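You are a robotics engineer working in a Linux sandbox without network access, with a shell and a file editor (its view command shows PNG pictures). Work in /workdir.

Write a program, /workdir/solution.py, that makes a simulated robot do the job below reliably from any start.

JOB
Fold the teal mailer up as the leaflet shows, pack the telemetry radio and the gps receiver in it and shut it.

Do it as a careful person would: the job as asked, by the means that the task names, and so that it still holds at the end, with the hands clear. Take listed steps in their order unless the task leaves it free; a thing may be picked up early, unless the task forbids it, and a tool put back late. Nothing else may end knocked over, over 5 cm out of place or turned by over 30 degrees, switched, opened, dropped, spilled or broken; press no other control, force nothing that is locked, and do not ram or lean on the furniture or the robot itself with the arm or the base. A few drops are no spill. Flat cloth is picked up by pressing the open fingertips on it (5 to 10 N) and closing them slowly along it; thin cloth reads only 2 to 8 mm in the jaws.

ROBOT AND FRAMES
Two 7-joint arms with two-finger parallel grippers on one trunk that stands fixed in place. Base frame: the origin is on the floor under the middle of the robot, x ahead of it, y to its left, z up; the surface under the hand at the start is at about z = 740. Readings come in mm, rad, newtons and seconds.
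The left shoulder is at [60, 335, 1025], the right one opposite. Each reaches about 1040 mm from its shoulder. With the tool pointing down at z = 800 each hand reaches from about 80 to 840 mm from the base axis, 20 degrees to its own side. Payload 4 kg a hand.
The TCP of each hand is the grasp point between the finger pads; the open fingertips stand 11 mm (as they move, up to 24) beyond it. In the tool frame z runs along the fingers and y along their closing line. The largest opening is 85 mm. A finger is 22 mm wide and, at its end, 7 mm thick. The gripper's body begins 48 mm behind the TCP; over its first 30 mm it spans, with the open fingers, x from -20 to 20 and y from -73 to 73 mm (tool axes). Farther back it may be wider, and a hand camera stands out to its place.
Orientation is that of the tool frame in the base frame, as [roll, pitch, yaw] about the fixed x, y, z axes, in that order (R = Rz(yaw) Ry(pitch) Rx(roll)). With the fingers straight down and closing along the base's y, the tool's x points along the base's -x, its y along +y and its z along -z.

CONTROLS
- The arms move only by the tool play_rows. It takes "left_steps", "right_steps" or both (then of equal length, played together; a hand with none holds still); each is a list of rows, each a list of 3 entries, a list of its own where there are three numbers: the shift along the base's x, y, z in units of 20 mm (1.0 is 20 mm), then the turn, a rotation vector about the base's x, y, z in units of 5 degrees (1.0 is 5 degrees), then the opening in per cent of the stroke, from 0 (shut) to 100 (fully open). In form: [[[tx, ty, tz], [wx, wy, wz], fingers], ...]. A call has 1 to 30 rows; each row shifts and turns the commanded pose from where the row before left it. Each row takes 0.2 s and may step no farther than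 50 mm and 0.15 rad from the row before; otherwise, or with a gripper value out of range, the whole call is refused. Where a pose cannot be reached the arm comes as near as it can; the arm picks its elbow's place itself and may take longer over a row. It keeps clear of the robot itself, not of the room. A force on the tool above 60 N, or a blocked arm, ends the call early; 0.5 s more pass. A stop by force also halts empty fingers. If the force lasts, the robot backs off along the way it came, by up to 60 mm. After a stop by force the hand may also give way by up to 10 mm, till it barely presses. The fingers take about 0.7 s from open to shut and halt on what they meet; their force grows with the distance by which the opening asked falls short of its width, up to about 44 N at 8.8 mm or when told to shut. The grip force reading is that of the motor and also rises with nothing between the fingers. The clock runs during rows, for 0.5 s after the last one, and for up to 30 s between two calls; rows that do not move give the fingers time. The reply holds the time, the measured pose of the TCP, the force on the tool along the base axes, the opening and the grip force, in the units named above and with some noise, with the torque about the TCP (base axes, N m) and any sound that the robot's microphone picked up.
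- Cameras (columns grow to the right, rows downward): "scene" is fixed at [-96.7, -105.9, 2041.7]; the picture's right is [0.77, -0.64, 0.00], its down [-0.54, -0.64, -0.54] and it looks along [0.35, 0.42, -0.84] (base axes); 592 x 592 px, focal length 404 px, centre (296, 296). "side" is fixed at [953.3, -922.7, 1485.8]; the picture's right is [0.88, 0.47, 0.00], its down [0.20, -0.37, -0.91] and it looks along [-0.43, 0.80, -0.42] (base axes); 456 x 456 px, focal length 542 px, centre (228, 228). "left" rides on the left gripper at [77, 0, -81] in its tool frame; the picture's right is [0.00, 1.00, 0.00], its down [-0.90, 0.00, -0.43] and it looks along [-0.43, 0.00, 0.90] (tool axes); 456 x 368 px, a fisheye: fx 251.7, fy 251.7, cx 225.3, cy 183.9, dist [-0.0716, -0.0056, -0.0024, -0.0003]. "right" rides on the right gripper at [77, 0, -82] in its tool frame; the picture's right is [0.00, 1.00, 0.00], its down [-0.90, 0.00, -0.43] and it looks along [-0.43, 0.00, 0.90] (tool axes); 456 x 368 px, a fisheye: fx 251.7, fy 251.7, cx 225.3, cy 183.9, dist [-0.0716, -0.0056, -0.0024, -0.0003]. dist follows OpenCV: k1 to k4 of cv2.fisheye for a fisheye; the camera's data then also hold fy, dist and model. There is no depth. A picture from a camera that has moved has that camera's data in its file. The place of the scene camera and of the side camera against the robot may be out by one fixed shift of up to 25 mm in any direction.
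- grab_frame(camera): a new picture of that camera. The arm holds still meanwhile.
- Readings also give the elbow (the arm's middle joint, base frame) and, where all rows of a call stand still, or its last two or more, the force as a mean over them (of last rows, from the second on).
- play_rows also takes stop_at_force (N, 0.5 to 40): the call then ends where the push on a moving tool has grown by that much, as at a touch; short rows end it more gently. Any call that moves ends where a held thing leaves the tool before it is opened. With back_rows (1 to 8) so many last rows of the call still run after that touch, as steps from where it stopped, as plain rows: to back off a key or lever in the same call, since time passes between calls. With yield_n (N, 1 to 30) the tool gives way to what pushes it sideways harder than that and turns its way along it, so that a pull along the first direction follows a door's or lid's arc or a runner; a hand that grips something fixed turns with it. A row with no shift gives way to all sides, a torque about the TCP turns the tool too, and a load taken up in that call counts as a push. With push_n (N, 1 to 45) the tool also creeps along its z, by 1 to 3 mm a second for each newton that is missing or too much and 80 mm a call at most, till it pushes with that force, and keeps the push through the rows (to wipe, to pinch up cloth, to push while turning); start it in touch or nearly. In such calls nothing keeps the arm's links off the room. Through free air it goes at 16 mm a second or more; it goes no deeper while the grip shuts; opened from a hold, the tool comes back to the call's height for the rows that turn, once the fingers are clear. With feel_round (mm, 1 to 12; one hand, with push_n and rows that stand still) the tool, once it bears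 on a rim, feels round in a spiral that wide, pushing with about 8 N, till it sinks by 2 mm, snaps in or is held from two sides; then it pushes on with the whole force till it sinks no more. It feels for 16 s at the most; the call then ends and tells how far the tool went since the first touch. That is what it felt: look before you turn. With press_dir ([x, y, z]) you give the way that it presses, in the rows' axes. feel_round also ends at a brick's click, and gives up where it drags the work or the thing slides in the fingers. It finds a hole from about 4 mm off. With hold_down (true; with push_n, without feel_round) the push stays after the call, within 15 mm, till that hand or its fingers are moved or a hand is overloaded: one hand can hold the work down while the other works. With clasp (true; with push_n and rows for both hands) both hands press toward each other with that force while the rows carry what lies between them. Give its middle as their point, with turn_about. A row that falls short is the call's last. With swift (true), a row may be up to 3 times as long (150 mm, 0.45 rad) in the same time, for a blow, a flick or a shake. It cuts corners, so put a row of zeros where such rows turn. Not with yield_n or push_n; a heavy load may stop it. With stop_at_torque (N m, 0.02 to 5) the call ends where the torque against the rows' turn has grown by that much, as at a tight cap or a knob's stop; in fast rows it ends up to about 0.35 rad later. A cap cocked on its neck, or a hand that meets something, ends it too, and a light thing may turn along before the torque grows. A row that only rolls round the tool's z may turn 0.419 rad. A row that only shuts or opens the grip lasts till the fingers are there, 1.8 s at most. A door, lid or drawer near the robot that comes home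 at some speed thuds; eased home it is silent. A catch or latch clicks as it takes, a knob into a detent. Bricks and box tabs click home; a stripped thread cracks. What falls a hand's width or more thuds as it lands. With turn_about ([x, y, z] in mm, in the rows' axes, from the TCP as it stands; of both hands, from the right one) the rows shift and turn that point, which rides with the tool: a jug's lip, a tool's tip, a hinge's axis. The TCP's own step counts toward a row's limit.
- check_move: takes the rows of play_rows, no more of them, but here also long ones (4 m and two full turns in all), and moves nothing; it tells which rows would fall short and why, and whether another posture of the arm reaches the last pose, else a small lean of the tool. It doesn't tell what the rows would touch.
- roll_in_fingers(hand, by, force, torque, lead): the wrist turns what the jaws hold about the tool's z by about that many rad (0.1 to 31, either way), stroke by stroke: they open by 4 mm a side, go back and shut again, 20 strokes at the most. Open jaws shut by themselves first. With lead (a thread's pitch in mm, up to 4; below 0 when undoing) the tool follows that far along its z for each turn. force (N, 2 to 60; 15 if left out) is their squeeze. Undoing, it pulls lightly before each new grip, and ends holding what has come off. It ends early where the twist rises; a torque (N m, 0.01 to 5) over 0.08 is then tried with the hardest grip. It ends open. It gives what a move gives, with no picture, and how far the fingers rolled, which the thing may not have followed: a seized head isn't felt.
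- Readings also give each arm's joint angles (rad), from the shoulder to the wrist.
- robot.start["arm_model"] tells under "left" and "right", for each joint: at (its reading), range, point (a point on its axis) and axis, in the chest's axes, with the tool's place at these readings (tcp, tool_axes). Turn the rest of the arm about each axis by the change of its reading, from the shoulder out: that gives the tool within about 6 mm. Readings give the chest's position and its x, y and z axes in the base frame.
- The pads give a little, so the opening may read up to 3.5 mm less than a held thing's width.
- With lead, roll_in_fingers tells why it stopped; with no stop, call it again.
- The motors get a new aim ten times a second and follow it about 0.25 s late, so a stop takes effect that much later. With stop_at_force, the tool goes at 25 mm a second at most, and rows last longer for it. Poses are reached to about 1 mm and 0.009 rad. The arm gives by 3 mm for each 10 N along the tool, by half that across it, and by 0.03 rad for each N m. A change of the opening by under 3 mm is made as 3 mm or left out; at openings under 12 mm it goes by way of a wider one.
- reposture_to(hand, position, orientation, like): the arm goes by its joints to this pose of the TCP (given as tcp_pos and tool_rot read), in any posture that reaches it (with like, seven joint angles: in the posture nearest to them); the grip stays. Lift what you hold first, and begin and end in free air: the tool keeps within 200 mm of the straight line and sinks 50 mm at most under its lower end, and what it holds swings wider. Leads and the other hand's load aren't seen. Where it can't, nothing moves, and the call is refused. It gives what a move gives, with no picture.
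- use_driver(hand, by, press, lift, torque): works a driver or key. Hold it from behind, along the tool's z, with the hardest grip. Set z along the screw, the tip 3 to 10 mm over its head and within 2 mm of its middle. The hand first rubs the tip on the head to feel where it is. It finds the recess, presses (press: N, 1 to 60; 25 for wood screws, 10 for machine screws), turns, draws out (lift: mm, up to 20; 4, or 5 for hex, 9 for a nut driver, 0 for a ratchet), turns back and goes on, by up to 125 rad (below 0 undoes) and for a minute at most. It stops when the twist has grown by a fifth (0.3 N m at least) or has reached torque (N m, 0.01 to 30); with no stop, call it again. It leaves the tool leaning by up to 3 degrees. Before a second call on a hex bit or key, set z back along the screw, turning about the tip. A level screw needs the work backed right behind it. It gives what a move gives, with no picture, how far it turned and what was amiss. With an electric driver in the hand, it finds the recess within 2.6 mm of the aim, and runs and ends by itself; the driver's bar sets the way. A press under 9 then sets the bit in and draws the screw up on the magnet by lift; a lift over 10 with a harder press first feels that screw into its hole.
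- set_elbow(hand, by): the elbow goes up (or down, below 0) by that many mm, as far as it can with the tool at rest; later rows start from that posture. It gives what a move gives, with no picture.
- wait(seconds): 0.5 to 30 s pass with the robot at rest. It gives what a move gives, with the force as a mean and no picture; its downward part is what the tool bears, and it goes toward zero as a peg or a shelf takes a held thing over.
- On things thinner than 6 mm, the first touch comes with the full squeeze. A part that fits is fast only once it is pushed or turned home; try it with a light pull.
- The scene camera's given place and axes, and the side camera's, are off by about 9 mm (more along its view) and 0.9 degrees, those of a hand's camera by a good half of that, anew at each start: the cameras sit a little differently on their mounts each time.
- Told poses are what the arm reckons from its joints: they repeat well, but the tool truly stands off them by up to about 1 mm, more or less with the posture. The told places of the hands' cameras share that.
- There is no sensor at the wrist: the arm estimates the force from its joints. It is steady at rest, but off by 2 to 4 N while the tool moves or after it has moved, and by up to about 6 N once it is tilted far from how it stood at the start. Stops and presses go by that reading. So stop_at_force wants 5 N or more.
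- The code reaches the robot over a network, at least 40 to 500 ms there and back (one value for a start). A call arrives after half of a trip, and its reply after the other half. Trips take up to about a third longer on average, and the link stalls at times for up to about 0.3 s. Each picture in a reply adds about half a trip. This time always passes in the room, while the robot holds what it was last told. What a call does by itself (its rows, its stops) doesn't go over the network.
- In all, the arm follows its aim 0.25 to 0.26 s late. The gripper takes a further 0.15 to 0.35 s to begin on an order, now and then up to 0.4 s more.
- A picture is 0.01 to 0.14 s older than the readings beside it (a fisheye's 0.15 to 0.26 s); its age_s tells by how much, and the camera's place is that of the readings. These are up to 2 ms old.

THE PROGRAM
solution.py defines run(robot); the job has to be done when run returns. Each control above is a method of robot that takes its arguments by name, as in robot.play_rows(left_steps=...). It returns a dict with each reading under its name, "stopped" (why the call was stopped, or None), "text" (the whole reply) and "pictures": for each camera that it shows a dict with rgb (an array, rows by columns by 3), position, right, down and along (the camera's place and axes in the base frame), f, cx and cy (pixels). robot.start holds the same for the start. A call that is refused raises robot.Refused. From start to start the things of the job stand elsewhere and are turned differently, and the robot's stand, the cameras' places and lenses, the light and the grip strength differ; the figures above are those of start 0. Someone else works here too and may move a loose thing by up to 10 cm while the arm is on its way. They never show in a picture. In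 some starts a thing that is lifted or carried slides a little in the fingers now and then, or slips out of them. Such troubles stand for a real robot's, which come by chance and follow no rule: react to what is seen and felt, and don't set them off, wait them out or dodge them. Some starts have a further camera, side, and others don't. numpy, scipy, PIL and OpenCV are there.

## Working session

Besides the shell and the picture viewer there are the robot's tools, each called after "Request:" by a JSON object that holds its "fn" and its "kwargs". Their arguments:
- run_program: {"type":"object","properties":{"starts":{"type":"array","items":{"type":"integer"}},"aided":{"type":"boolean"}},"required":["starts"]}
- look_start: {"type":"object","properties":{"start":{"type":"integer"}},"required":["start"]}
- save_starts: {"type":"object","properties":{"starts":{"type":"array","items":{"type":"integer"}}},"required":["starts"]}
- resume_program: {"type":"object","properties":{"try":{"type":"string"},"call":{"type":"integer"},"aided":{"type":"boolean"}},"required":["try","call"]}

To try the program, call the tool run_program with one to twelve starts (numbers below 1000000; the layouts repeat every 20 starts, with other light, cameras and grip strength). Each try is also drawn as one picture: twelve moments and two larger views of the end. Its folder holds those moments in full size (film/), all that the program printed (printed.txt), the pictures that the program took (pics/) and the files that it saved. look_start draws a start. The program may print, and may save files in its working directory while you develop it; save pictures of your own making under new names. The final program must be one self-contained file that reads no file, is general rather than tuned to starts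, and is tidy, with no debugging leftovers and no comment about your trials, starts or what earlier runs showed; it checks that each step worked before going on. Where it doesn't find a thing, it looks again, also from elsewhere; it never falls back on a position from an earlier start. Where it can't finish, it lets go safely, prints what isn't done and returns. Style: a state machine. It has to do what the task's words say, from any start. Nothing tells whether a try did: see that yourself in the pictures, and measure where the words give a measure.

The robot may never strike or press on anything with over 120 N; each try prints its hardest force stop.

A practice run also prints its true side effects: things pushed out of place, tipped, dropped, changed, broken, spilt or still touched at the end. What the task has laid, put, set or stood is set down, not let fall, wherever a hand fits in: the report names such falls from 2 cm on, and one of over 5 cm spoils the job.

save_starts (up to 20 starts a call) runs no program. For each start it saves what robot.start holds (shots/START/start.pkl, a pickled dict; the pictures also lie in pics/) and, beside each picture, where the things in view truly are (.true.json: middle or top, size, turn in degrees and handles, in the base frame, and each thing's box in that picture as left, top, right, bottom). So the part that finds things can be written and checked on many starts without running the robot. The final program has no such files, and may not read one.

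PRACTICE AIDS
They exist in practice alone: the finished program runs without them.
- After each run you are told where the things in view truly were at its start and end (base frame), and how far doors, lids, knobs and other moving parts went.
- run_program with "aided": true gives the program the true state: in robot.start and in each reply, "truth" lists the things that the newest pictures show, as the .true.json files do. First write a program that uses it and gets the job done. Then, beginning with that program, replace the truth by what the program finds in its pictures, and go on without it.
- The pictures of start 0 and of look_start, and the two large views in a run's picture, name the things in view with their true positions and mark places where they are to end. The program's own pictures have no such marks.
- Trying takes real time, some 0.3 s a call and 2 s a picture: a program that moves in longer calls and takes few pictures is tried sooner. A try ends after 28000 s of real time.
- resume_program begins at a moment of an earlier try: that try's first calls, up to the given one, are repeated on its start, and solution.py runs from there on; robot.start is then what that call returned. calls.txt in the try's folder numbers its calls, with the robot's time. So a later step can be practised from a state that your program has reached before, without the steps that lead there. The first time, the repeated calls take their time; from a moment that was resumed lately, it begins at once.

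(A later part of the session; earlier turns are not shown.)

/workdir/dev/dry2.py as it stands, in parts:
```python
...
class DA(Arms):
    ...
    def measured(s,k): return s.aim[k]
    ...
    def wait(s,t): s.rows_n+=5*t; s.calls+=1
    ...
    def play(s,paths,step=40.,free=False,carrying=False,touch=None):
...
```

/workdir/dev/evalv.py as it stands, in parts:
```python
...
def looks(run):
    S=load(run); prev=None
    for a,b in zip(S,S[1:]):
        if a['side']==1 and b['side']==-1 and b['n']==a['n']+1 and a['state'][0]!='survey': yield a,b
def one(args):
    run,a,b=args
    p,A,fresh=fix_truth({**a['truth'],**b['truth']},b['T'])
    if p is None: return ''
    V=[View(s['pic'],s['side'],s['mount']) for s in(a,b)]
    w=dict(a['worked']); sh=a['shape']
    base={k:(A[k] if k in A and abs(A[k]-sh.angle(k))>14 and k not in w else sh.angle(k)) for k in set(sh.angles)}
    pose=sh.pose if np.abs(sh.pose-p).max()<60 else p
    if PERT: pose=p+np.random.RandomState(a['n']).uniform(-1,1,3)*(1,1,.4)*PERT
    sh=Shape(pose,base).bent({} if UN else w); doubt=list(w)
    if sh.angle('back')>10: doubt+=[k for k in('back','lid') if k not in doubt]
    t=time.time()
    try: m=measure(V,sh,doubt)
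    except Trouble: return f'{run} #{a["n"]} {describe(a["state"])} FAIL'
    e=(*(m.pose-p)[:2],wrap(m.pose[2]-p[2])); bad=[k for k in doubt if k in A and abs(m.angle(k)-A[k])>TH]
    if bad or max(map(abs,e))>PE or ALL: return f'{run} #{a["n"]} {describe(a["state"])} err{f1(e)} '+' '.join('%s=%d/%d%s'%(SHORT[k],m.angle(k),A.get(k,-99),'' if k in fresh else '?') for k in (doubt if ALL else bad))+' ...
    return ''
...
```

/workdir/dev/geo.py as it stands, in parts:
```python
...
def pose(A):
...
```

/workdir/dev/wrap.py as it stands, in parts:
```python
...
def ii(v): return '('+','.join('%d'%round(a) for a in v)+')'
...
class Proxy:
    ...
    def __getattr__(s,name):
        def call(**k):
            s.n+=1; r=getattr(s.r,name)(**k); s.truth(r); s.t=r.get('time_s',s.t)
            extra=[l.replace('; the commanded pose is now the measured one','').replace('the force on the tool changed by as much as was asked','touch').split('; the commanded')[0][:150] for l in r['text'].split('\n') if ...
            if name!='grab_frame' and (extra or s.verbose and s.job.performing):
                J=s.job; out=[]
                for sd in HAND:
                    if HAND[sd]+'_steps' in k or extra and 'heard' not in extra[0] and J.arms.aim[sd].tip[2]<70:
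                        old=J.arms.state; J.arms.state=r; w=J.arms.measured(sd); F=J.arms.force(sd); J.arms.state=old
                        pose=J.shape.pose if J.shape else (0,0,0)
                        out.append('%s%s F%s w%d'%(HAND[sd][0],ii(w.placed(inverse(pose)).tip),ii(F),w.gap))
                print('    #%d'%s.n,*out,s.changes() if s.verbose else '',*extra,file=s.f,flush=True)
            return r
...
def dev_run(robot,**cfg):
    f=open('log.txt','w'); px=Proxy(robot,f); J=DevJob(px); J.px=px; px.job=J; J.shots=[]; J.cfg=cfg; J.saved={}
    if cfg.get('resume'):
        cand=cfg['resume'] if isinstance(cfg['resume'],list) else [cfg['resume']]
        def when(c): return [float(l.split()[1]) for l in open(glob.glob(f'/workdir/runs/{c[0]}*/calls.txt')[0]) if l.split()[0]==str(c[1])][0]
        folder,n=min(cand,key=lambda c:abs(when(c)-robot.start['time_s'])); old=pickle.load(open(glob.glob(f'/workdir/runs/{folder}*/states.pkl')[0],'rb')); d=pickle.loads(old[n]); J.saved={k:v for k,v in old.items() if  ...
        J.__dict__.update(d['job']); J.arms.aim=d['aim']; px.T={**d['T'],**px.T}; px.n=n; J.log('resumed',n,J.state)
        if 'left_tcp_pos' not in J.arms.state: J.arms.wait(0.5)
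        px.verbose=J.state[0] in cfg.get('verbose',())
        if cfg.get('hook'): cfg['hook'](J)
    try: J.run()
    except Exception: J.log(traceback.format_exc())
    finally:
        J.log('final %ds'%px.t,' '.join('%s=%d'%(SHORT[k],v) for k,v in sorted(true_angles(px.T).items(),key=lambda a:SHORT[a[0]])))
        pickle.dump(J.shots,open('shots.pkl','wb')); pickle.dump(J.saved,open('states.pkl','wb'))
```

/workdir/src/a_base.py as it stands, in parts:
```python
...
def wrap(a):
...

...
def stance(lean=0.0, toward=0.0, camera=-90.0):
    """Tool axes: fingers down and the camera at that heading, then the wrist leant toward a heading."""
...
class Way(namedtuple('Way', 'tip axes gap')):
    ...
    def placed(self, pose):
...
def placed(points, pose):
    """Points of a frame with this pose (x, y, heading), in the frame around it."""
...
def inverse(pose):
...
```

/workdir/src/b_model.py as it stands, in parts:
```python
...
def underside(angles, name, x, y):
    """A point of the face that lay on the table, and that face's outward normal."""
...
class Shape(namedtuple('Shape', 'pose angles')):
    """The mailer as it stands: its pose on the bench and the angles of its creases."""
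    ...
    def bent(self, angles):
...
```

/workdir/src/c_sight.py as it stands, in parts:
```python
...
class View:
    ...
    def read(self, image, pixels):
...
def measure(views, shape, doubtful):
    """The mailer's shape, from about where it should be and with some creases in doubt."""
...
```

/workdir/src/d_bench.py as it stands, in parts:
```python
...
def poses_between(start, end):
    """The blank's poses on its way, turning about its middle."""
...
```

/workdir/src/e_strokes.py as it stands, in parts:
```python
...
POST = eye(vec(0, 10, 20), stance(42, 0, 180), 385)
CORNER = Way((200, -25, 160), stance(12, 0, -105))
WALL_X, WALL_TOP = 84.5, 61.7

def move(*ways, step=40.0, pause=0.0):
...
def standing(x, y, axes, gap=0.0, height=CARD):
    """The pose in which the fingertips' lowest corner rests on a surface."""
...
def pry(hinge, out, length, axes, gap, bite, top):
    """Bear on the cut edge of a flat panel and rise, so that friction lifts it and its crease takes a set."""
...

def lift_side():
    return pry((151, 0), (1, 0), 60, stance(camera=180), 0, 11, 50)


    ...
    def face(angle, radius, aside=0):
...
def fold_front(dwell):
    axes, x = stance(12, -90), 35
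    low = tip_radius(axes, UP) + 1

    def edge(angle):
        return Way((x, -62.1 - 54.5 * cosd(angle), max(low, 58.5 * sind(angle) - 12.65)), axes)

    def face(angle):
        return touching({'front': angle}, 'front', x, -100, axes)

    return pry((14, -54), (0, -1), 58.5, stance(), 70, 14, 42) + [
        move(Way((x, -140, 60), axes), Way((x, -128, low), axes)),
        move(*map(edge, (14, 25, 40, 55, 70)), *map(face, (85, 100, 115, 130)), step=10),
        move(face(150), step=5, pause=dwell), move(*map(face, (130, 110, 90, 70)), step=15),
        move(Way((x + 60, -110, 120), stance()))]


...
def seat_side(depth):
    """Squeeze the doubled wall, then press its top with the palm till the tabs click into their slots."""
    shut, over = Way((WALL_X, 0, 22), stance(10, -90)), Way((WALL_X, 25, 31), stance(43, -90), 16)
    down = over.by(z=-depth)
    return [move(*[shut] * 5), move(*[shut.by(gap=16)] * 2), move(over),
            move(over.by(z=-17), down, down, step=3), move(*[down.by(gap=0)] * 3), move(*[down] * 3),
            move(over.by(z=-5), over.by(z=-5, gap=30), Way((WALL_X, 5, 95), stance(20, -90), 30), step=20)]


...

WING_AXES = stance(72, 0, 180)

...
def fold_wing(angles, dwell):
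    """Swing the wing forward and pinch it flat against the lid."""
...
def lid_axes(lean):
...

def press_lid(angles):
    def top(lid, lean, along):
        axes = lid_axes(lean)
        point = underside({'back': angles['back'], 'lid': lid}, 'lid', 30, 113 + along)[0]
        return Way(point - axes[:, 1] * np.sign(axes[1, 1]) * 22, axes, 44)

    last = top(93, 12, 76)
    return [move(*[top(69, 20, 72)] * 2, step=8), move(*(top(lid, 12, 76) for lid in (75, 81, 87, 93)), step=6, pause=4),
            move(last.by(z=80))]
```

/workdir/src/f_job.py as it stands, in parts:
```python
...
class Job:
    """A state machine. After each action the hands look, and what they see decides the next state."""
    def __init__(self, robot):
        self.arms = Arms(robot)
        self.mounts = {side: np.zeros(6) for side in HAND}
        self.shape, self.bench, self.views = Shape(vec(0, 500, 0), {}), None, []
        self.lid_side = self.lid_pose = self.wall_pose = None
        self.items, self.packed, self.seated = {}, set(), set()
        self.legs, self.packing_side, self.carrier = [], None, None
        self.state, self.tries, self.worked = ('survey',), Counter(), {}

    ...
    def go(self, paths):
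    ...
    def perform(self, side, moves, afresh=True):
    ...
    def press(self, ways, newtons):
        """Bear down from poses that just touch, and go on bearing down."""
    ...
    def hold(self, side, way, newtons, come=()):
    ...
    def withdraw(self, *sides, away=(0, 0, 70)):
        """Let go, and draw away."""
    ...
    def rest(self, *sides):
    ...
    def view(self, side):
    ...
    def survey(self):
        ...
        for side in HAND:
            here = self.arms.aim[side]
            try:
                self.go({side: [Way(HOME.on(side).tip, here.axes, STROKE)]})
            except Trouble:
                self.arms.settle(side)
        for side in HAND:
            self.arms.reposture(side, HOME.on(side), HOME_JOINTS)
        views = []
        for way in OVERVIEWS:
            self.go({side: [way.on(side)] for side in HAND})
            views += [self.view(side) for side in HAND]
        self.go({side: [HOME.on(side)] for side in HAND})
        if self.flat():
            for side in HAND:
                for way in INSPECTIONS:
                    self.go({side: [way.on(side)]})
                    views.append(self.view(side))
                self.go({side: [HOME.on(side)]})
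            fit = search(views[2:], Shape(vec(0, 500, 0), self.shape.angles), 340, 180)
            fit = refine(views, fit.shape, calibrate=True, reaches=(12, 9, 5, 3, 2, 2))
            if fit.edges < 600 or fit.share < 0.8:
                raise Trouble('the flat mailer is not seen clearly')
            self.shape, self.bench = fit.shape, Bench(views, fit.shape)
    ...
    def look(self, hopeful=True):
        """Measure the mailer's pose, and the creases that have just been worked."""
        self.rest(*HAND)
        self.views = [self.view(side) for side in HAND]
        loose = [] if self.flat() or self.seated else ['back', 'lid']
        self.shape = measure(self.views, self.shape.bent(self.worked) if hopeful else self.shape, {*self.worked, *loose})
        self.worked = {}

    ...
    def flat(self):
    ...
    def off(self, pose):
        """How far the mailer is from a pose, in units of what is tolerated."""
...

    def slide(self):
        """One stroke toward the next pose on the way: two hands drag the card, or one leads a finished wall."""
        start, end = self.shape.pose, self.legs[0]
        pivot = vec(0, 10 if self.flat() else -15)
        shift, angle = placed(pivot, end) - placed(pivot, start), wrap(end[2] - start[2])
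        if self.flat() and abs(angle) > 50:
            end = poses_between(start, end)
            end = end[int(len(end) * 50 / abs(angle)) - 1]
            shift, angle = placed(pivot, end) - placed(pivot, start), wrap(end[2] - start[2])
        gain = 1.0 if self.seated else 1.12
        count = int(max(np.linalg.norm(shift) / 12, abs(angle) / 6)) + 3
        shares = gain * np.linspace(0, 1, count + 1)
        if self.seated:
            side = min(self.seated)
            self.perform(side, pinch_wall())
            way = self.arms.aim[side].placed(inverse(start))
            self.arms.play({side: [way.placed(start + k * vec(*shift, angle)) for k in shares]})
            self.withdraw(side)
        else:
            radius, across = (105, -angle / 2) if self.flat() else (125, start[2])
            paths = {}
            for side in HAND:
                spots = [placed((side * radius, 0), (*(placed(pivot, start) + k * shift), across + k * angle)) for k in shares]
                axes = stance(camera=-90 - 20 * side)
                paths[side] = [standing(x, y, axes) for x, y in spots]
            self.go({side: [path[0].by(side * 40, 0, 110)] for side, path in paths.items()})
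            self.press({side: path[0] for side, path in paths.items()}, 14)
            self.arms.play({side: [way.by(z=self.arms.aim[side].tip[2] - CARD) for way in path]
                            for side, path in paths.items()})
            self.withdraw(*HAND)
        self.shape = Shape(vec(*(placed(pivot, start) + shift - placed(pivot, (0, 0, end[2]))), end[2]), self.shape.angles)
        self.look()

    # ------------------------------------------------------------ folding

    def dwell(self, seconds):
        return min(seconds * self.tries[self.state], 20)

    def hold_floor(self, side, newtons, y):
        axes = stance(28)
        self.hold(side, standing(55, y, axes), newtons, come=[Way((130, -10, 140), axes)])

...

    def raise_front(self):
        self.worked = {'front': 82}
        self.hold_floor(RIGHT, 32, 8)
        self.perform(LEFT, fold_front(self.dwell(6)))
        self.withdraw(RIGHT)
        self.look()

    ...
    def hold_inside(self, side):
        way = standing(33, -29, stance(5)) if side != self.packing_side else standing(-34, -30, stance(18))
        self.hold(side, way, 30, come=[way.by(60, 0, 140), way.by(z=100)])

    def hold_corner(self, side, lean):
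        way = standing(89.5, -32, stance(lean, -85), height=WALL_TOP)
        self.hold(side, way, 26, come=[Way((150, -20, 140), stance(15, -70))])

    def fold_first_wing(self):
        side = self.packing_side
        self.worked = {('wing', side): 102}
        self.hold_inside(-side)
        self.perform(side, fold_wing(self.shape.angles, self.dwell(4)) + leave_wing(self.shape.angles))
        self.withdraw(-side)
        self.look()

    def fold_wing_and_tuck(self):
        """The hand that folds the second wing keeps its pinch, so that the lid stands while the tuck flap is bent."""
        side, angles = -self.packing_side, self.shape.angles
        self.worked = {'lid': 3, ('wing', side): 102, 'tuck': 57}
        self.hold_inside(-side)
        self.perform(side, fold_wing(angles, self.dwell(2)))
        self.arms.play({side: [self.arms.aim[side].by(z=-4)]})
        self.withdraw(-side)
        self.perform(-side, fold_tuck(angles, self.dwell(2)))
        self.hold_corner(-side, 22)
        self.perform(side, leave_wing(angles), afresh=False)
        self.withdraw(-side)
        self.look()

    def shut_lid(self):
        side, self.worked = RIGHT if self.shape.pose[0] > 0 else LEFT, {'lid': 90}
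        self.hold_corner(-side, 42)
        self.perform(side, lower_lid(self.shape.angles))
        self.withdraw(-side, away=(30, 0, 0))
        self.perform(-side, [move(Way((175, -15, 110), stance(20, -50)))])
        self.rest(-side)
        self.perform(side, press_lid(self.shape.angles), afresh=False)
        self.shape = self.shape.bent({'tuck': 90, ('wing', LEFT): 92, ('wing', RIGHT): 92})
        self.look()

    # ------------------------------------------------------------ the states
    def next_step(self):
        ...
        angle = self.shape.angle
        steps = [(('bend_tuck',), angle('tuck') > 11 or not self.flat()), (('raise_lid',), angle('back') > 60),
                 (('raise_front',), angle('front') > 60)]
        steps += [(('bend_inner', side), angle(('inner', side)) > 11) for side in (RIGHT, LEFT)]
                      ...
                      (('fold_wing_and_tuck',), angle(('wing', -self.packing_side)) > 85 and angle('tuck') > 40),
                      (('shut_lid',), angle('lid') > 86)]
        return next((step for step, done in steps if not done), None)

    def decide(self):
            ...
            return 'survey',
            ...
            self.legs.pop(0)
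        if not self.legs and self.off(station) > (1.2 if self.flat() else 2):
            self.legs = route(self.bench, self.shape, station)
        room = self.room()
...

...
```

```bash
cd /workdir && cat dev/dry2.py; sed -n 1,200p dev/geo.py | head -90
```

```text
"""dry run: reach and clearance of free moves. usage: dry2.py start [x y heading of wall station]"""
import sys; sys.path.insert(0,'/workdir/dev')
from vt import *
import f_job; from f_job import *
import geo
G={'front':'F','back':'B','lid':'LID','tuck':'T'}
for s,S in((1,'R'),(-1,'L')): G.update({(a,s):S+b for a,b in(('front ear','FE'),('back ear','BE'),('outer','O'),('top','T'),('inner','I'),('wing','W'))})
ST=pickle.load(open('/workdir/shots/5/start.pkl','rb'))
class DA(Arms):
    def __init__(s):
        s.state=ST; s.heard=''; s.arm={k:geo.Arm(ST,HAND[k]) for k in HAND}; s.q={k:np.array(HOME_JOINTS) for k in HAND}; s.aim={k:HOME.on(k) for k in HAND}; s.log=[]; s.rows_n=0; s.calls=0
    def measured(s,k): return s.aim[k]
    def settle(s,k): pass
    def wait(s,t): s.rows_n+=5*t; s.calls+=1
    def width(s,k): return s.aim[k].gap+9
    def force(s,k): return vec(0,0,0)
    def play(s,paths,step=40.,free=False,carrying=False,touch=None):
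        pl={k:s.rows(s.aim[k],p,step) for k,p in paths.items()}; s.heard+='click'; n=max(map(len,pl.values())); s.rows_n+=n; s.calls+=1
        for i in range(n):
            for k,p in pl.items():
                w=s.aim[k]=p[min(i,len(p)-1)][1]; a=s.arm[k]; s.q[k],e=a.ik(BENCH_AXES@w.tcp+BENCH_ORIGIN,BENCH_AXES@w.axes,s.q[k]); m=np.minimum(s.q[k]-a.rng[:,0],a.rng[:,1]-s.q[k])
                s.log.append((k,dict(s.aim),step,e,m,s.calls))
        return True
class DJ(Job):
    def __init__(s,st):
        s.arms=DA(); a=s.arms; Arms.__init__,old=(lambda *a:None),Arms.__init__; Job.__init__(s,None); s.arms=a; s.st=st
    def survey(s):
        V,M,d=survey(s.st); s.shape=refine(V,Shape(true_pose(d['truth'],{}),{}),calibrate=True).shape; s.bench=Bench(V,s.shape); s.find_items(V); s.bench.mark_clutter(s.items.values())
        s.lid_side,s.lid_pose=lid_station(s.bench); s.wall_pose=wall_station(s.bench)
        if len(sys.argv)>2: s.wall_pose=vec(*map(float,sys.argv[2:5]))
        print('start',s.shape.pose,'lid',s.lid_side,s.lid_pose,'wall',s.wall_pose,[i.pose for i in s.items.values()])
    def view(s,k): return None
    def look(s,hopeful=True): s.rest(*HAND); s.views=[]; s.shape=s.shape.bent(s.worked); s.worked={}
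    def press(s,ways,N): s.arms.play({k:[w.by(z=22),w.by(z=1)] for k,w in ways.items()},step=39)
    def decide(s):
        r=Job.decide(s); s.report(); s.before=s.shape; return r
    def report(s):
        out={}; b=getattr(s,'before',s.shape); sts=[(sh,np.vstack([p[p[:,2]>4] for p in geo.panel_pts({G[k]:v for k,v in sh.angles.items()}).values()]+[[[0,0,-500]]])) for sh in(b,s.shape)]
        def note(key,v,t):
            if key not in out or v<out[key][0]: out[key]=(v,t)
        for k,aim,step,e,m,c in s.arms.log:
            w=aim[k].placed(inverse(b.pose)); t='%s(%d,%d,%d)'%(HAND[k][0],*w.tip)
            if e>1e-3: note((k,'UNREACH j%d'%(m.argmin()+1)),-e*300,t)
            elif m.min()<.08: note((k,'j%d'%(m.argmin()+1)),m.min(),t)
            if FAST: continue
            H=geo.place(*w); o=aim[-k].placed(inverse(b.pose))
            if np.linalg.norm(o.tip-w.tip)<330:
                d=geo.hh(H,geo.place(*o))
                if d[0]<12: note((k,'HAND'),d[0],t+d[1]+'/'+d[2])
            if step>=25:
                d=max(geo.dist(geo.place(*aim[k].placed(inverse(sh.pose))),P) for sh,P in sts)
                if d[0]<5.5: note((k,'card '+d[1][:-1]),d[0]-1.35,t)
        if out or s.state[0] in('park',): print(' ',s.state[0],*[getattr(a,'name',a) for a in s.state[1:]],*['| %s %.1f %s'%(k[1],*v) for k,v in out.items()],*([s.items[s.state[1]].pose] if s.state[0]=='park' else []))
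        s.arms.log=[]
import os; FAST=os.environ.get('FAST')
f_job.spot0=spot
def fake(views,kind,*a): return spot(views,kind,*a) if len(views)>2 else J.items[kind]
f_job.spot=fake
J=DJ(int(sys.argv[1])); J.run(); print('slides',J.tries['slide',],'time',J.arms.rows_n*.2+J.arms.calls*.8,'calls',J.arms.calls)
"""offline geometry: panels, hands, arms (mailer frame, z=0 table)"""
import numpy as np, cv2, pickle
from scipy.spatial.transform import Rotation as Rot
from xlib import unit,frame,ext,rot
ZH=1.35
def mir(P): return [(-x,y) for x,y in P][::-1]
PAN={'FL':(None,None,None,[(-88.3,-54),(88.3,-54),(88.3,54),(-88.3,54)]),
 'F':('FL',(0,-54),(-1,0,0),[(-85,-112.5),(85,-112.5),(85,-54),(-85,-54)]),
 'B':('FL',(0,54),(1,0,0),[(-85,54),(85,54),(85,113),(-85,113)]),
 'LID':('B',(0,113),(1,0,0),[(-77,113),(77,113),(77,217.5),(-77,217.5)]),
 'T':('LID',(0,217.5),(1,0,0),[(-72,217.5),(72,217.5),(72,250),(66,264),(52,270),(-52,270),(-66,264),(-72,250)])}
for n,s in (('R',1),('L',-1)):
    m=(lambda P:P) if s>0 else mir; ax=(0,-s,0)
    PAN[n+'FE']=('F',(85*s,0),ax,m([(85,-111),(110,-111),(133,-96),(133,-57),(85,-57)]))
    PAN[n+'BE']=('B',(85*s,0),ax,m([(85,57),(133,57),(133,96),(110,111),(85,111)]))
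    PAN[n+'O']=('FL',(88.3*s,0),ax,m([(88.3,-55),(147.3,-55),(147.3,55),(88.3,55)]))
    PAN[n+'T']=(n+'O',(147.3*s,0),ax,m([(147.3,-52),(154.2,-52),(154.2,52),(147.3,52)]))
    PAN[n+'I']=(n+'T',(154.2*s,0),ax,m([(154.2,-50),(211,-47),(211,47),(154.2,50)]))
    PAN[n+'W']=('LID',(77*s,0),ax,m([(77,117),(100,125),(118,141),(127,160),(127,196),(105,207),(77,211)]))
def pose(A):
    out={'FL':(np.eye(3),np.zeros(3))}
    for n,(par,p,ax,_) in PAN.items():
        if par is None: continue
        R0,t0=out[par]; R=rot(ax,A.get(n,0)); p=np.array([*p,ZH]); out[n]=(R0@R,t0+R0@(p-R@p))
    return out
def fill(P,d=4):
    P=np.array(P,float); pts=[]
    for a,b in zip(P,np.roll(P,-1,0)): k=int(np.linalg.norm(b-a)/2)+1; pts+=list(a+(b-a)*np.arange(k)[:,None]/k)
    c=P.astype(np.float32)
    pts+=[(x,y) for x in np.arange(P[:,0].min(),P[:,0].max(),d) for y in np.arange(P[:,1].min(),P[:,1].max(),d) if cv2.pointPolygonTest(c,(float(x),float(y)),False)>0]
    pts=np.array(pts); return np.column_stack([pts,np.full(len(pts),ZH)])
PTS={n:fill(v[3]) for n,v in PAN.items()}
def panel_pts(A): return {n:PTS[n]@R.T+t for n,(R,t) in pose(A).items()}
def pt(A,n,xy,dz=0): R,t=pose(A)[n]; return R@np.array([*xy,ZH+dz])+t
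def link(a,b,hx,r):
    a=np.array([0,*a],float); b=np.array([0,*b],float); return ('b',(a+b)/2,frame(b-a,[1,0,0]),np.array([hx,r,np.linalg.norm(b-a)/2+r*0.7]))
def hand(w):
    t=ext(w); h=w/2; I=np.eye(3); S={}
    for s,n in ((1,'+'),(-1,'-')):
        S['pad'+n]=('b',np.array([0,s*(h+3.6),t-18.7]),I,np.array([11,3.6,18.7]))
        S['back'+n]=link((s*(h+6),t-12),(s*(h+9),t-40),8,3.5)
        S['kn'+n]=link((s*(h+8),t-43),(s*(h+25),t-53),14,6)
        S['in'+n]=link((s*(h+8),t-44),(s*12.7,-76),19.5,5.5)
        S['out'+n]=link((s*(h+25),t-53),(s*(56+w/85*10),-66-w/85*14),14,6.5)
    S['palm']=('b',np.array([0,0,-63.]),I,np.array([20,22,15.]))
    S['drv']=('b',np.array([0,0,-80.]),I,np.array([12,60,8.]))
    S['body']=('c',np.array([0,0,-110.]),I,np.array([42,32.]))
    S['wrist']=('c',np.array([0,0,-240.]),I,np.array([47,98.]))
    S['cam']=('b',np.array([81,0,-90.]),rot([0,1,0],-25),np.array([21,22,13.]))
    S['brk']=('b',np.array([55,0,-118.]),I,np.array([22,12,12.]))
    S['bump']=('b',np.array([58,0,-178.]),I,np.array([24,46,24.]))
    return S
def sdf(sh,P):
    k,c,R,h=sh; q=(P-c)@R
    d=np.abs(q)-h if k=='b' else np.column_stack([np.hypot(q[:,0],q[:,1])-h[0],np.abs(q[:,2])-h[1]])
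    return np.linalg.norm(np.maximum(d,0),axis=1)+np.minimum(d.max(1),0)
def surf(sh,d=9):
    k,c,R,h=sh
    if k=='b':
        g=[np.linspace(-a,a,int(2*a/d)+2) for a in h]; P=np.array(np.meshgrid(*g)).reshape(3,-1).T; P=P[(np.abs(np.abs(P)-h)<1e-6).any(1)]
    else:
        a,z=np.meshgrid(np.linspace(0,6.283,24),np.linspace(-h[1],h[1],int(h[1]/d)+2)); P=np.column_stack([h[0]*np.cos(a.ravel()),h[0]*np.sin(a.ravel()),z.ravel()])
    return P@R.T+c
def place(tip,R,w):
    p=np.asarray(tip,float)-R[:,2]*ext(w); return {n:(k,p+R@c,R@Q,h) for n,(k,c,Q,h) in hand(w).items()}
def dist(H,P,skip=()):
    return min((float(sdf(s,P).min()),n) for n,s in H.items() if n not in skip)
def hh(H1,H2):
    return min((*dist(H1,surf(s)),n) for n,s in H2.items())
def low(H,skip=('pad+','pad-')): return min((float(surf(s)[:,2].min()),n) for n,s in H.items() if n not in skip)
def report(H,A,other=None,lim=10):
    out=[]
    for n,P in panel_pts(A).items():
        d,part=dist(H,P); d-=ZH
        if d<lim: out.append(f'{n}:{part}{d:.1f}')
    z,n=low(H)
    if z<lim: out.append(f'table:{n}{z:.1f}')
    if other is not None: d,a,b=hh(H,other); out.append(f'HAND {a}/{b} {d:.0f}')
    return ' '.join(out)
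def draw(A,Hs,az=-60,el=25,size=360,span=520,c=(0,30,80)):
    a,e=np.radians([az,el]); v=np.array([np.cos(a)*np.cos(e),np.sin(a)*np.cos(e),np.sin(e)]); r=unit(np.cross([0,0,1],v)); u=np.cross(v,r)
    img=np.full((size,size,3),255,np.uint8); zb=np.full((size,size),-1e9); s=size/span
    def poly(P,col):
        P=np.asarray(P)-c; q=np.column_stack([size/2+P@r*s,size/2-P@u*s]); n=np.cross(P[1]-P[0],P[2]-P[0]); n/=np.linalg.norm(n)+1e-9
        m=np.zeros((size,size),np.uint8); qi=np.round(q).astype(np.int32); cv2.fillPoly(m,[qi],1); cv2.polylines(m,[qi],True,2)
        y,x=np.nonzero(m)
        if abs(n@v)<0.03: z=np.full(len(x),(P@v).mean())
        else: z=np.clip((n@P[0]-(x-size/2)/s*(n@r)-(size/2-y)/s*(n@u))/(n@v),(P@v).min(),(P@v).max())
        z=z+(m[y,x]==2)*0.7; k=z>zb[y,x]; zb[y[k],x[k]]=z[k]; img[y[k],x[k]]=np.where((m[y[k],x[k]]==2)[:,None],np.array(col)*0.35,np.array(col)*(0.6+0.4*abs(n@v)))
    for n,(R,t) in pose(A).items(): poly([R@np.array([*p,ZH])+t for p in PAN[n][3]],(190,190,60))
```

```bash
cd /workdir && python3 - <<'E'
p='src/e_strokes.py'; s=open(p).read()
def rep(a,b):
    global s
    assert s.count(a)==1,(s.count(a),a); s=s.replace(a,b)
rep('''CORNER = Way((200, -25, 160), stance(12, 0, -105))
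''','''FRONT = eye(vec(70, 50, 70), stance(20, -70, -105), 340)
CORNER = Way((200, -25, 160), stance(12, 0, -105))
''')
rep('''def lift_side():''','''def lift_front():
    return pry((14, -54), (0, -1), 58.5, stance(), 70, 14, 42)


def lift_side():''')
rep('''    return pry((14, -54), (0, -1), 58.5, stance(), 70, 14, 42) + [
        move(Way((x, -140, 60), axes), Way((x, -128, low), axes)),
        move(*map(edge, (14, 25, 40, 55, 70)), *map(face, (85, 100, 115, 130)), step=10),
        move(face(150), step=5, pause=dwell), move(*map(face, (130, 110, 90, 70)), step=15),
        move(Way((x + 60, -110, 120), stance()))]
''','''    return [move(Way((x, -140, 90), axes)), move(Way((x, -140, 40), axes), Way((x, -128, low), axes)),
            move(*map(edge, (14, 25, 40, 55, 70)), *map(face, (85, 100, 115, 130)), step=10),
            move(face(150), step=5, pause=dwell), move(*map(face, (130, 110, 90, 70)), step=15),
            move(Way((x + 60, -110, 120), stance()))]
''')
rep('''move(*[down.by(gap=0)] * 3), move(*[down] * 3),
''','''move(*[down.by(gap=0)] * 3), move(*[down] * 3),
            move(down.by(z=-6), step=2, pause=2),
''')
old=s[s.index("def press_lid"):]
rep(old,'''def sink_lid(angles):
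    """With the tuck flap started, open the fingers and push the lid on down with the rear one."""
    def top(lid, lean, along, gap):
        axes = lid_axes(lean)
        point = underside({'back': angles['back'], 'lid': lid}, 'lid', 30, 113 + along)[0]
        return Way(point - axes[:, 1] * np.sign(axes[1, 1]) * gap / 2, axes, gap)

    last = top(90, 12, 76, 64)
    return [move(*[top(69, 20, 72, 44)] * 2, step=8),
            move(top(75, 12, 76, 50), top(80, 12, 76, 58), top(85, 12, 76, 64), last, step=6, pause=1),
            move(last.by(z=80))]
''')
open(p,'w').write(s)

p='src/f_job.py'; s=open(p).read()
rep('''        self.rest(*HAND)
        self.views = [self.view(side) for side in HAND]
''','''        views = []
        for side in HAND:
            if {('wing', side), ('back ear', side)} & set(self.worked):
                self.perform(side, [move(FRONT, FRONT)])
                views.append(self.view(side))
        self.rest(*HAND)
        self.views = [self.view(side) for side in HAND]
''')
rep("measure(self.views, self.shape.bent","measure(self.views + views, self.shape.bent")
old=s[s.index("    def slide(self):"):s.index("    # ------------------------------------------------------------ folding")]
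rep(old,'''    def slide(self):
        """One stroke toward the next pose on the way, with both hands bearing on the card."""
        start, end = self.shape.pose, self.legs[0]
        if self.flat() and abs(wrap(end[2] - start[2])) > 50:
            poses = poses_between(start, end)
            end = poses[int(len(poses) * 50 / abs(wrap(end[2] - start[2]))) - 1]
        pivot = vec(0, 10 if self.flat() else -32 if self.seated else -15)
        shift, angle = placed(pivot, end) - placed(pivot, start), wrap(end[2] - start[2])
        across = -angle / 2 if self.flat() else start[2]
        shares = 1.12 * np.linspace(0, 1, int(max(np.linalg.norm(shift) / 12, abs(angle) / 6)) + 4)
        paths = {}
        for side in HAND:
            if side in self.seated:
                way = wall_corner(22, 87).by(y=-pivot[1])
                paths[side] = [way.on(side).placed((*(placed(pivot, start) + k * shift), across + k * angle)) for k in shares]
            else:
                spots = [placed((side * (105 if self.flat() else 125), 0),
                                (*(placed(pivot, start) + k * shift), across + k * angle)) for k in shares]
                paths[side] = [standing(x, y, stance(camera=-90 - 20 * side)) for x, y in spots]
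        self.go({side: [path[0].by(side * 40, -20, 90)] for side, path in paths.items()})
        self.press({side: path[0] for side, path in paths.items()}, 14)
        self.arms.play({side: [way.by(z=self.arms.aim[side].tip[2] - path[0].tip[2]) for way in path]
                        for side, path in paths.items()})
        self.withdraw(*HAND)
        self.shape = Shape(vec(*end), self.shape.angles)
        self.look()

''')
rep('''    def raise_front(self):
''','''    def bend_front(self):
        self.worked = {'front': 13}
        self.hold_floor(RIGHT, 32, 8)
        self.perform(LEFT, lift_front())
        self.withdraw(RIGHT)
        self.look()

    def raise_front(self):
''')
rep('''        way = standing(33, -29, stance(5)) if side != self.packing_side else standing(-34, -30, stance(18))
''','''        way = standing(37, -31, stance(5)) if side != self.packing_side else standing(-37, -31, stance(18))
''')
rep('''        way = standing(89.5, -32, stance(lean, -85), height=WALL_TOP)
        self.hold(side, way, 26, come=''','''        self.hold(side, wall_corner(lean), 26, come=''')
rep('''        self.hold_inside(-side)
        self.perform(side, fold_wing(angles, self.dwell(2)))
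''','''        if self.shape.angle(('wing', side)) > 85:
            self.hold_corner(-side, 22)
        else:
            self.hold_inside(-side)
        self.perform(side, fold_wing(angles, self.dwell(2)))
''')
rep("self.worked = {'lid': 3, ('wing', side): 102, 'tuck': 57}","self.worked = {'lid': 0, ('wing', side): 102, 'tuck': 57}")
rep('''        self.perform(side, press_lid(self.shape.angles), afresh=False)
        self.shape = self.shape.bent({'tuck': 90, ('wing', LEFT): 92, ('wing', RIGHT): 92})
        self.look()
''','''        self.perform(side, sink_lid(self.shape.angles), afresh=False)
        self.look()

    def press_lid(self):
        """Push the lid a little past level; it is home where it gives way to that."""
        side, self.worked = RIGHT if self.shape.pose[0] > 0 else LEFT, {'lid': 90}
        level = standing(0, -36, stance(camera=-110), height=WALL_TOP)
        self.perform(side, [move(level.by(80, -20, 110), level.by(z=45))])
        self.arms.play({side: [level.by(z=-4.5).on(side).placed(self.shape.pose)]}, touch=22)
        self.arms.wait(2)
        self.lid_home = self.arms.measured(side).tip[2] < level.tip[2] + 1
        self.withdraw(side)
        self.look()
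''')
rep("side, self.worked = RIGHT if self.shape.pose[0] > 0 else LEFT, {'lid': 90}\n        self.hold_corner","side, self.worked = RIGHT if self.shape.pose[0] > 0 else LEFT, {'lid': 88, 'tuck': 90}\n        self.hold_corner")
rep("self.legs, self.packing_side, self.carrier = [], None, None","self.legs, self.packing_side, self.carrier, self.lid_home = [], None, None, False")
rep('''                 (('raise_front',), angle('front') > 60)]''','''                 (('bend_front',), angle('front') > 8), (('raise_front',), angle('front') > 60)]''')
rep('''                      (('shut_lid',), angle('lid') > 86)]''','''                      (('shut_lid',), angle('lid') > 72), (('press_lid',), self.lid_home and angle('lid') > 85)]''')
rep('''        if not self.legs and self.off(station) > (1.2 if self.flat() else 2):
''','''        if step == ('press_lid',):
            return step
        if not self.legs and self.off(station) > (1.2 if self.flat() else 3 if self.seated else 2):
''')
open(p,'w').write(s)

p='src/e_strokes.py'; s=open(p).read()
rep('''WING_AXES = stance''','''def wall_corner(lean, x=89.5):
    """Fingertips on the front end of a finished wall, with the wrist leant away from the lid."""
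    return standing(x, -32, stance(lean, -85), height=WALL_TOP)


WING_AXES = stance''')
open(p,'w').write(s)

p='dev/wrap.py'; s=open(p).read()
rep("J.__dict__.update(d['job']);","J.__dict__.update({k:v for k,v in d['job'].items() if k!='performing'});")
rep("out.append('%s%s F%s w%d'%(HAND[sd][0],ii(w.placed(inverse(pose)).tip),ii(F),w.gap))","out.append('%s%s F%s w%.1f'%(HAND[sd][0],ii(w.placed(inverse(pose)).tip),ii(F),w.gap))")
open(p,'w').write(s)
p='dev/dry2.py'; s=open(p).read()
rep("    def look(s,hopeful=True): s.rest(*HAND);","    def press_lid(s): Job.press_lid(s); s.lid_home=True\n    def look(s,hopeful=True): [s.perform(k,[move(FRONT)]) for k in HAND if {('wing',k),('back ear',k)}&set(s.worked)]; s.rest(*HAND);")
open(p,'w').write(s)
p='dev/evalv.py'; s=open(p).read()
rep('''    for a,b in zip(S,S[1:]):
        if a['side']==1 and b['side']==-1 and b['n']==a['n']+1 and a['state'][0]!='survey': yield a,b''','''    for z,a,b in zip([None]+S,S,S[1:]):
        if a['side']==1 and b['side']==-1 and b['n']==a['n']+1 and a['state'][0]!='survey':
            a['extra']=[z] if z and z['worked'] and a['n']-z['n']<4 else []
            yield a,b''')
rep("for s in(a,b)]\n    w=","for s in(a,b,*a['extra'])]\n    w=")
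open(p,'w').write(s)
E
python3 -c "
import sys; sys.path.insert(0,'src')
from f_job import *
print(FRONT.tip, POST.tip)"; time python3 dev/dry2.py 9
```

```text
[101.06394149 -18.03971454 299.57246805] [192.05099185  10.         231.05956223]
start [-51.8 492.2  -6.5] lid 1 [ 40. 380.   0.] wall [  0. 495.   0.] [array([283.3, 532.4,   0. ]), array([-351. ,  587. ,   18.4])]
  bend_inner 1 | card wris 2.8 l(100,0,67)
  bend_inner -1 | card wris 2.8 r(-100,0,67)
  roll_wall -1 | card pad -4.0 l(-84,0,22) | card pal -13.5 l(-84,25,3)
  fold_ears 1 | card pad -4.8 l(-84,-4,28)
  roll_wall 1 | card pad -4.8 l(-84,-4,28) | card pad -4.7 r(83,0,22) | card pal -12.0 r(84,25,3)
  fold_first_wing | card out -1.1 r(36,-31,4) | card in 3.0 r(36,-31,13)
  fold_wing_and_tuck | card in 2.9 l(36,-31,5) | card pad -4.4 r(46,52,101) | card pad 1.3 l(-89,-31,67)
  shut_lid | card pad 1.5 r(89,-31,70) | HAND 7.8 r(89,-31,79)out+/cam
  press_lid | card pad -4.9 l(0,-36,57)
The mailer is folded, packed and shut.
slides 2 time 598.6 calls 229
real	0m31.591s
user	0m31.718s
sys	0m0.064s
```

```bash
cd /workdir && python3 - <<'E'
import sys; sys.path.insert(0,'src')
from f_job import *
for a in((30,-45,-125),(32,-40,-125),(35,-45,-125)):
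    w=eye(vec(90,40,60),stance(*a),330); print(a,w.tip, w.tcp+w.axes@(77,0,-81))
p='src/f_job.py'; s=open(p).read()
def rep(a,b):
    global s
    assert s.count(a)==1,(s.count(a),a); s=s.replace(a,b)
rep("standing(37, -31, stance(5))","standing(33, -31, stance(5))")
rep("                self.perform(side, [move(FRONT, FRONT)])","                self.rest(-side)\n                self.perform(side, [move(FRONT, FRONT)])")
open(p,'w').write(s)
p='src/e_strokes.py'; s=open(p).read()
rep("eye(vec(70, 50, 70), stance(20, -70, -105), 340)","eye(vec(90, 40, 60), stance(32, -40, -125), 330)")
open(p,'w').write(s)
E
cat > dev/h1.py <<'E'
def hook(J):
    if J.state==('raise_front',): J.state=('bend_front',); J.px.verbose=True
E
./dv "resume=[('036_start9',77),('036_start2',190),('036_start9',294)],verbose=('bend_front','roll_wall','fold_wing_and_tuck','shut_lid','press_lid'),split={'bend_front':1,'fold_wing_and_tuck':3},stop=('bend_inner','pack'),hook=__import__('h1').hook"
```

```text
(30, -45, -125) [179.06693361 -31.96189448 261.48461245] [ 166.22136415 -126.35641803  334.61945639]
(32, -40, -125) [191.11335907 -28.87260255 256.82513866] [ 183.58185648 -122.68678767  331.43221116]
(35, -45, -125) [191.17772961 -44.07269048 250.79395095] [ 182.6841856  -142.81923948  318.6247618 ]
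```

Request:
{"fn": "resume_program", "kwargs": {"try": "036_start9", "call": 77, "aided": true}}

```text
start 9: the program ran to its end; ended at 293 s after 64 calls; force stops 0; side effects: none; picture: runs/037_start9/film.png
truly, at the start (base frame, mm): teal mailer middle [493.0, 52.0, 741.0], turned -97.0 degrees; telemetry radio middle [593.0, 336.0, 748.0], turned -71.0 degrees; teal mailer inside top [497.0, 51.0, 743.0], turned -97.0 degrees; gps receiver middle [533.0, -284.0, 748.0], turned 85.0 degrees; teal mailer right wall top middle [476.0, -98.0, 741.0], turned to 0.0 degrees (shut 90.0, open 0.0); teal mailer right inner wall middle [472.0, -130.0, 741.0], turned to 0.0 degrees (shut 90.0, open 0.0); teal mailer right outer wall middle [479.0, -65.0, 741.0], turned to -0.0 degrees (shut 90.0, open 0.0); teal mailer right front ear middle [399.0, -47.0, 741.0], turned to -0.0 degrees (shut 90.0, open 0.0); teal mailer right back ear middle [562.0, -65.0, 741.0], turned to 0.0 degrees (shut 90.0, open 0.0); teal mailer left inner wall middle [514.0, 234.0, 741.0], turned to 0.0 degrees (shut 90.0, open 0.0); teal mailer left wall top middle [510.0, 202.0, 741.0], turned to 0.0 degrees (shut 90.0, open 0.0); teal mailer left outer wall middle [506.0, 169.0, 741.0], turned to -0.0 degrees (shut 90.0, open 0.0); teal mailer left front ear middle [424.0, 169.0, 741.0], turned to -0.0 degrees (shut 90.0, open 0.0); teal mailer front wall middle [410.0, 61.0, 741.0], turned to 0.0 degrees (shut 90.0, open 0.0); teal mailer back wall middle [576.0, 42.0, 741.0], turned to -0.0 degrees (shut 90.0, open 0.0); teal mailer left back ear middle [587.0, 150.0, 741.0], turned to 0.0 degrees (shut 90.0, open 0.0)
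truly, at the end (base frame, mm): teal mailer middle [511.0, 2.0, 741.0], turned -95.0 degrees; telemetry radio middle [593.0, 336.0, 748.0], turned -71.0 degrees; teal mailer inside top [515.0, 1.0, 743.0], turned -95.0 degrees; gps receiver middle [533.0, -284.0, 748.0], turned 85.0 degrees; teal mailer right lid wing middle [579.0, -103.0, 851.0], turned to 0.2 degrees (shut 90.0, open 0.0); teal mailer left lid wing middle [596.0, 93.0, 851.0], turned to 0.2 degrees (shut 90.0, open 0.0); teal mailer tuck flap middle [594.0, -6.0, 927.0], turned to 19.6 degrees (shut 90.0, open 0.0); teal mailer right back ear middle [563.0, -112.0, 769.0], turned to -5.2 degrees (shut 90.0, open 0.0); teal mailer left back ear middle [582.0, 104.0, 769.0], turned to -5.2 degrees (shut 90.0, open 0.0); teal mailer right inner wall middle [495.0, -181.0, 742.0], turned to -0.0 degrees (shut 90.0, open 0.0); teal mailer left inner wall middle [527.0, 184.0, 742.0], turned to -0.0 degrees (shut 90.0, open 0.0); teal mailer left front ear middle [461.0, 115.0, 769.0], turned to -4.3 degrees (shut 90.0, open 0.0); teal mailer lid middle [587.0, -5.0, 851.0], turned to 0.4 degrees (shut 90.0, open 0.0); teal mailer right wall top middle [497.0, -149.0, 742.0], turned to 0.2 degrees (shut 90.0, open 0.0); teal mailer left wall top middle [524.0, 152.0, 742.0], turned to 0.2 degrees (shut 90.0, open 0.0); teal mailer right front ear middle [442.0, -101.0, 769.0], turned to -4.3 degrees (shut 90.0, open 0.0)
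truly, parts that move: teal mailer right wall top turns from 90 (shut) to 0 (open) degrees: 0 at the start, 0 to 0.2 on the way, 0.2 at the end; teal mailer right inner wall turns from 90 (shut) to 0 (open) degrees: 0 at the start, 0 to 0 on the way, -0 at the end; teal mailer right outer wall turns from 90 (shut) to 0 (open) degrees: -0 at the start, -0 to 0.1 on the way, 0 at the end; teal mailer right front ear turns from 90 (shut) to 0 (open) degrees: -0 at the start, -16.3 to -0 on the way, -4.3 at the end; teal mailer right back ear turns from 90 (shut) to 0 (open) degrees: 0 at the start, -18.4 to 0.1 on the way, -5.2 at the end; teal mailer left inner wall turns from 90 (shut) to 0 (open) degrees: 0 at the start, 0 to 0 on the way, -0 at the end; teal mailer left wall top turns from 90 (shut) to 0 (open) degrees: 0 at the start, 0 to 0.6 on the way, 0.2 at the end; teal mailer left outer wall turns from 90 (shut) to 0 (open) degrees: -0 at the start, -0.1 to 0.7 on the way, -0 at the end
The mailer is folded, packed and shut.
```

Request:
{"fn": "resume_program", "kwargs": {"try": "036_start2", "call": 190, "aided": true}}

```text
start 2: the program ran to its end; ended at 532 s after 64 calls; force stops 0; side effects: none; picture: runs/038_start2/film.png
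truly, at the start (base frame, mm): teal mailer middle [584.0, 25.0, 741.0], turned -62.0 degrees; telemetry radio middle [368.0, 195.0, 748.0], turned -73.0 degrees; teal mailer inside top [587.0, 27.0, 743.0], turned -62.0 degrees; gps receiver middle [807.0, -212.0, 748.0], turned 103.0 degrees; teal mailer left inner wall middle [497.0, 186.0, 741.0], turned to 0.0 degrees (shut 90.0, open 0.0); teal mailer left wall top middle [512.0, 158.0, 741.0], turned to 0.0 degrees (shut 90.0, open 0.0); teal mailer left outer wall middle [527.0, 129.0, 741.0], turned to -0.0 degrees (shut 90.0, open 0.0); teal mailer left back ear middle [604.0, 160.0, 741.0], turned to 0.0 degrees (shut 90.0, open 0.0); teal mailer left front ear middle [460.0, 82.0, 741.0], turned to -0.0 degrees (shut 90.0, open 0.0); teal mailer left lid wing middle [683.0, 191.0, 741.0], turned to 0.0 degrees (shut 90.0, open 0.0); teal mailer back wall middle [657.0, 65.0, 741.0], turned to -0.0 degrees (shut 90.0, open 0.0); teal mailer front wall middle [510.0, -15.0, 741.0], turned to 0.0 degrees (shut 90.0, open 0.0); teal mailer lid middle [729.0, 104.0, 741.0], turned to -0.0 degrees (shut 90.0, open 0.0); teal mailer right front ear middle [563.0, -110.0, 741.0], turned to -0.0 degrees (shut 90.0, open 0.0); leaflet middle [821.0, 349.0, 873.0], turned -42.0 degrees; teal mailer tuck flap middle [798.0, 141.0, 741.0], turned to -0.0 degrees (shut 90.0, open 0.0)
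truly, at the end (base frame, mm): teal mailer middle [503.0, 92.0, 741.0], turned -85.0 degrees; telemetry radio middle [520.0, 405.0, 748.0], turned -89.0 degrees; teal mailer inside top [507.0, 93.0, 743.0], turned -85.0 degrees; gps receiver middle [807.0, -212.0, 748.0], turned 103.0 degrees; teal mailer left lid wing middle [548.0, 196.0, 853.0], turned to 0.1 degrees (shut 90.0, open 0.0); teal mailer right lid wing middle [570.0, 0.0, 853.0], turned to -7.4 degrees (shut 90.0, open 0.0); teal mailer tuck flap middle [549.0, 97.0, 930.0], turned to 19.7 degrees (shut 90.0, open 0.0); teal mailer left wall top middle [495.0, 177.0, 801.0], turned to 85.9 degrees (shut 90.0, open 0.0); teal mailer right wall top middle [511.0, 7.0, 801.0], turned to 88.5 degrees (shut 90.0, open 0.0); teal mailer left outer wall middle [494.0, 180.0, 771.0], turned to 89.5 degrees (shut 90.0, open 0.0); teal mailer lid middle [558.0, 98.0, 853.0], turned to 0.5 degrees (shut 90.0, open 0.0); teal mailer left back ear middle [525.0, 180.0, 770.0], turned to 89.5 degrees (shut 90.0, open 0.0); teal mailer right outer wall middle [511.0, 4.0, 771.0], turned to 89.5 degrees (shut 90.0, open 0.0); teal mailer right back ear middle [541.0, 10.0, 770.0], turned to 89.5 degrees (shut 90.0, open 0.0); teal mailer left inner wall middle [495.0, 173.0, 772.0], turned to 93.4 degrees (shut 90.0, open 0.0); teal mailer right inner wall middle [510.0, 11.0, 772.0], turned to 90.8 degrees (shut 90.0, open 0.0)
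truly, parts that move: teal mailer left inner wall turns from 90 (shut) to 0 (open) degrees: 0 at the start, 0 to 127.1 on the way, 93.4 at the end; teal mailer left wall top turns from 90 (shut) to 0 (open) degrees: 0 at the start, 0 to 90 on the way, 85.9 at the end; teal mailer left outer wall turns from 90 (shut) to 0 (open) degrees: -0 at the start, -0 to 91.1 on the way, 89.5 at the end; teal mailer left back ear turns from 90 (shut) to 0 (open) degrees: 0 at the start, -17.8 to 160.6 on the way, 89.5 at the end; teal mailer left front ear turns from 90 (shut) to 0 (open) degrees: -0 at the start, -10.1 to 164.3 on the way, 89.5 at the end; teal mailer left lid wing turns from 90 (shut) to 0 (open) degrees: 0 at the start, 0 to 0.2 on the way, 0.1 at the end; teal mailer back wall turns from 90 (shut) to 0 (open) degrees: -0 at the start, -0 to 144.3 on the way, 89 at the end; teal mailer front wall turns from 90 (shut) to 0 (open) degrees: 0 at the start, 0 to 139.7 on the way, 89 at the end
The mailer is folded, packed and shut.
```

Request:
{"fn": "resume_program", "kwargs": {"try": "036_start9", "call": 294, "aided": true}}

```text
start 9: the program ran to its end; ended at 901 s after 99 calls; force stops 0; side effects: none; picture: runs/039_start9/film.png
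truly, at the start (base frame, mm): teal mailer middle [493.0, 52.0, 741.0], turned -97.0 degrees; telemetry radio middle [593.0, 336.0, 748.0], turned -71.0 degrees; teal mailer inside top [497.0, 51.0, 743.0], turned -97.0 degrees; gps receiver middle [533.0, -284.0, 748.0], turned 85.0 degrees; teal mailer right wall top middle [476.0, -98.0, 741.0], turned to 0.0 degrees (shut 90.0, open 0.0); teal mailer right inner wall middle [472.0, -130.0, 741.0], turned to 0.0 degrees (shut 90.0, open 0.0); teal mailer right outer wall middle [479.0, -65.0, 741.0], turned to -0.0 degrees (shut 90.0, open 0.0); teal mailer right front ear middle [399.0, -47.0, 741.0], turned to -0.0 degrees (shut 90.0, open 0.0); teal mailer right back ear middle [562.0, -65.0, 741.0], turned to 0.0 degrees (shut 90.0, open 0.0); teal mailer left inner wall middle [514.0, 234.0, 741.0], turned to 0.0 degrees (shut 90.0, open 0.0); teal mailer left wall top middle [510.0, 202.0, 741.0], turned to 0.0 degrees (shut 90.0, open 0.0); teal mailer left outer wall middle [506.0, 169.0, 741.0], turned to -0.0 degrees (shut 90.0, open 0.0); teal mailer left front ear middle [424.0, 169.0, 741.0], turned to -0.0 degrees (shut 90.0, open 0.0); teal mailer front wall middle [410.0, 61.0, 741.0], turned to 0.0 degrees (shut 90.0, open 0.0); teal mailer back wall middle [576.0, 42.0, 741.0], turned to -0.0 degrees (shut 90.0, open 0.0); teal mailer left back ear middle [587.0, 150.0, 741.0], turned to 0.0 degrees (shut 90.0, open 0.0)
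truly, at the end (base frame, mm): teal mailer middle [500.0, 5.0, 741.0], turned -92.0 degrees; teal mailer inside top [504.0, 5.0, 743.0], turned -92.0 degrees; gps receiver middle [516.0, -27.0, 751.0], turned 78.0 degrees; teal mailer left wall top middle [503.0, 90.0, 801.0], turned to 82.5 degrees (shut 90.0, open 0.0); teal mailer right wall top middle [497.0, -80.0, 801.0], turned to 86.8 degrees (shut 90.0, open 0.0); teal mailer left outer wall middle [503.0, 94.0, 771.0], turned to 89.6 degrees (shut 90.0, open 0.0); teal mailer right outer wall middle [497.0, -83.0, 771.0], turned to 89.5 degrees (shut 90.0, open 0.0); teal mailer left inner wall middle [503.0, 87.0, 772.0], turned to 96.7 degrees (shut 90.0, open 0.0); teal mailer left back ear middle [533.0, 89.0, 769.0], turned to 89.5 degrees (shut 90.0, open 0.0); teal mailer left lid wing middle [503.0, 78.0, 777.0], turned to 100.8 degrees (shut 90.0, open 0.0); teal mailer right back ear middle [527.0, -81.0, 769.0], turned to 89.5 degrees (shut 90.0, open 0.0); teal mailer right inner wall middle [497.0, -76.0, 772.0], turned to 92.5 degrees (shut 90.0, open 0.0); teal mailer right lid wing middle [498.0, -67.0, 777.0], turned to 103.3 degrees (shut 90.0, open 0.0); teal mailer left front ear middle [472.0, 91.0, 770.0], turned to 89.7 degrees (shut 90.0, open 0.0); teal mailer right front ear middle [466.0, -79.0, 770.0], turned to 89.5 degrees (shut 90.0, open 0.0); teal mailer lid middle [500.0, 5.0, 798.0], turned to 91.4 degrees (shut 90.0, open 0.0)
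truly, parts that move: teal mailer right wall top turns from 90 (shut) to 0 (open) degrees: 0 at the start, 0 to 88.1 on the way, 86.8 at the end; teal mailer right inner wall turns from 90 (shut) to 0 (open) degrees: 0 at the start, 0 to 132.8 on the way, 92.5 at the end; teal mailer right outer wall turns from 90 (shut) to 0 (open) degrees: -0 at the start, -0 to 90.5 on the way, 89.5 at the end; teal mailer right front ear turns from 90 (shut) to 0 (open) degrees: -0 at the start, -10.9 to 166.7 on the way, 89.5 at the end; teal mailer right back ear turns from 90 (shut) to 0 (open) degrees: 0 at the start, -5.2 to 160.7 on the way, 89.5 at the end; teal mailer left inner wall turns from 90 (shut) to 0 (open) degrees: 0 at the start, 0 to 131.8 on the way, 96.7 at the end; teal mailer left wall top turns from 90 (shut) to 0 (open) degrees: 0 at the start, 0 to 86.9 on the way, 82.5 at the end; teal mailer left outer wall turns from 90 (shut) to 0 (open) degrees: -0 at the start, -0 to 91.3 on the way, 89.6 at the end
The mailer is folded, packed and shut.
```

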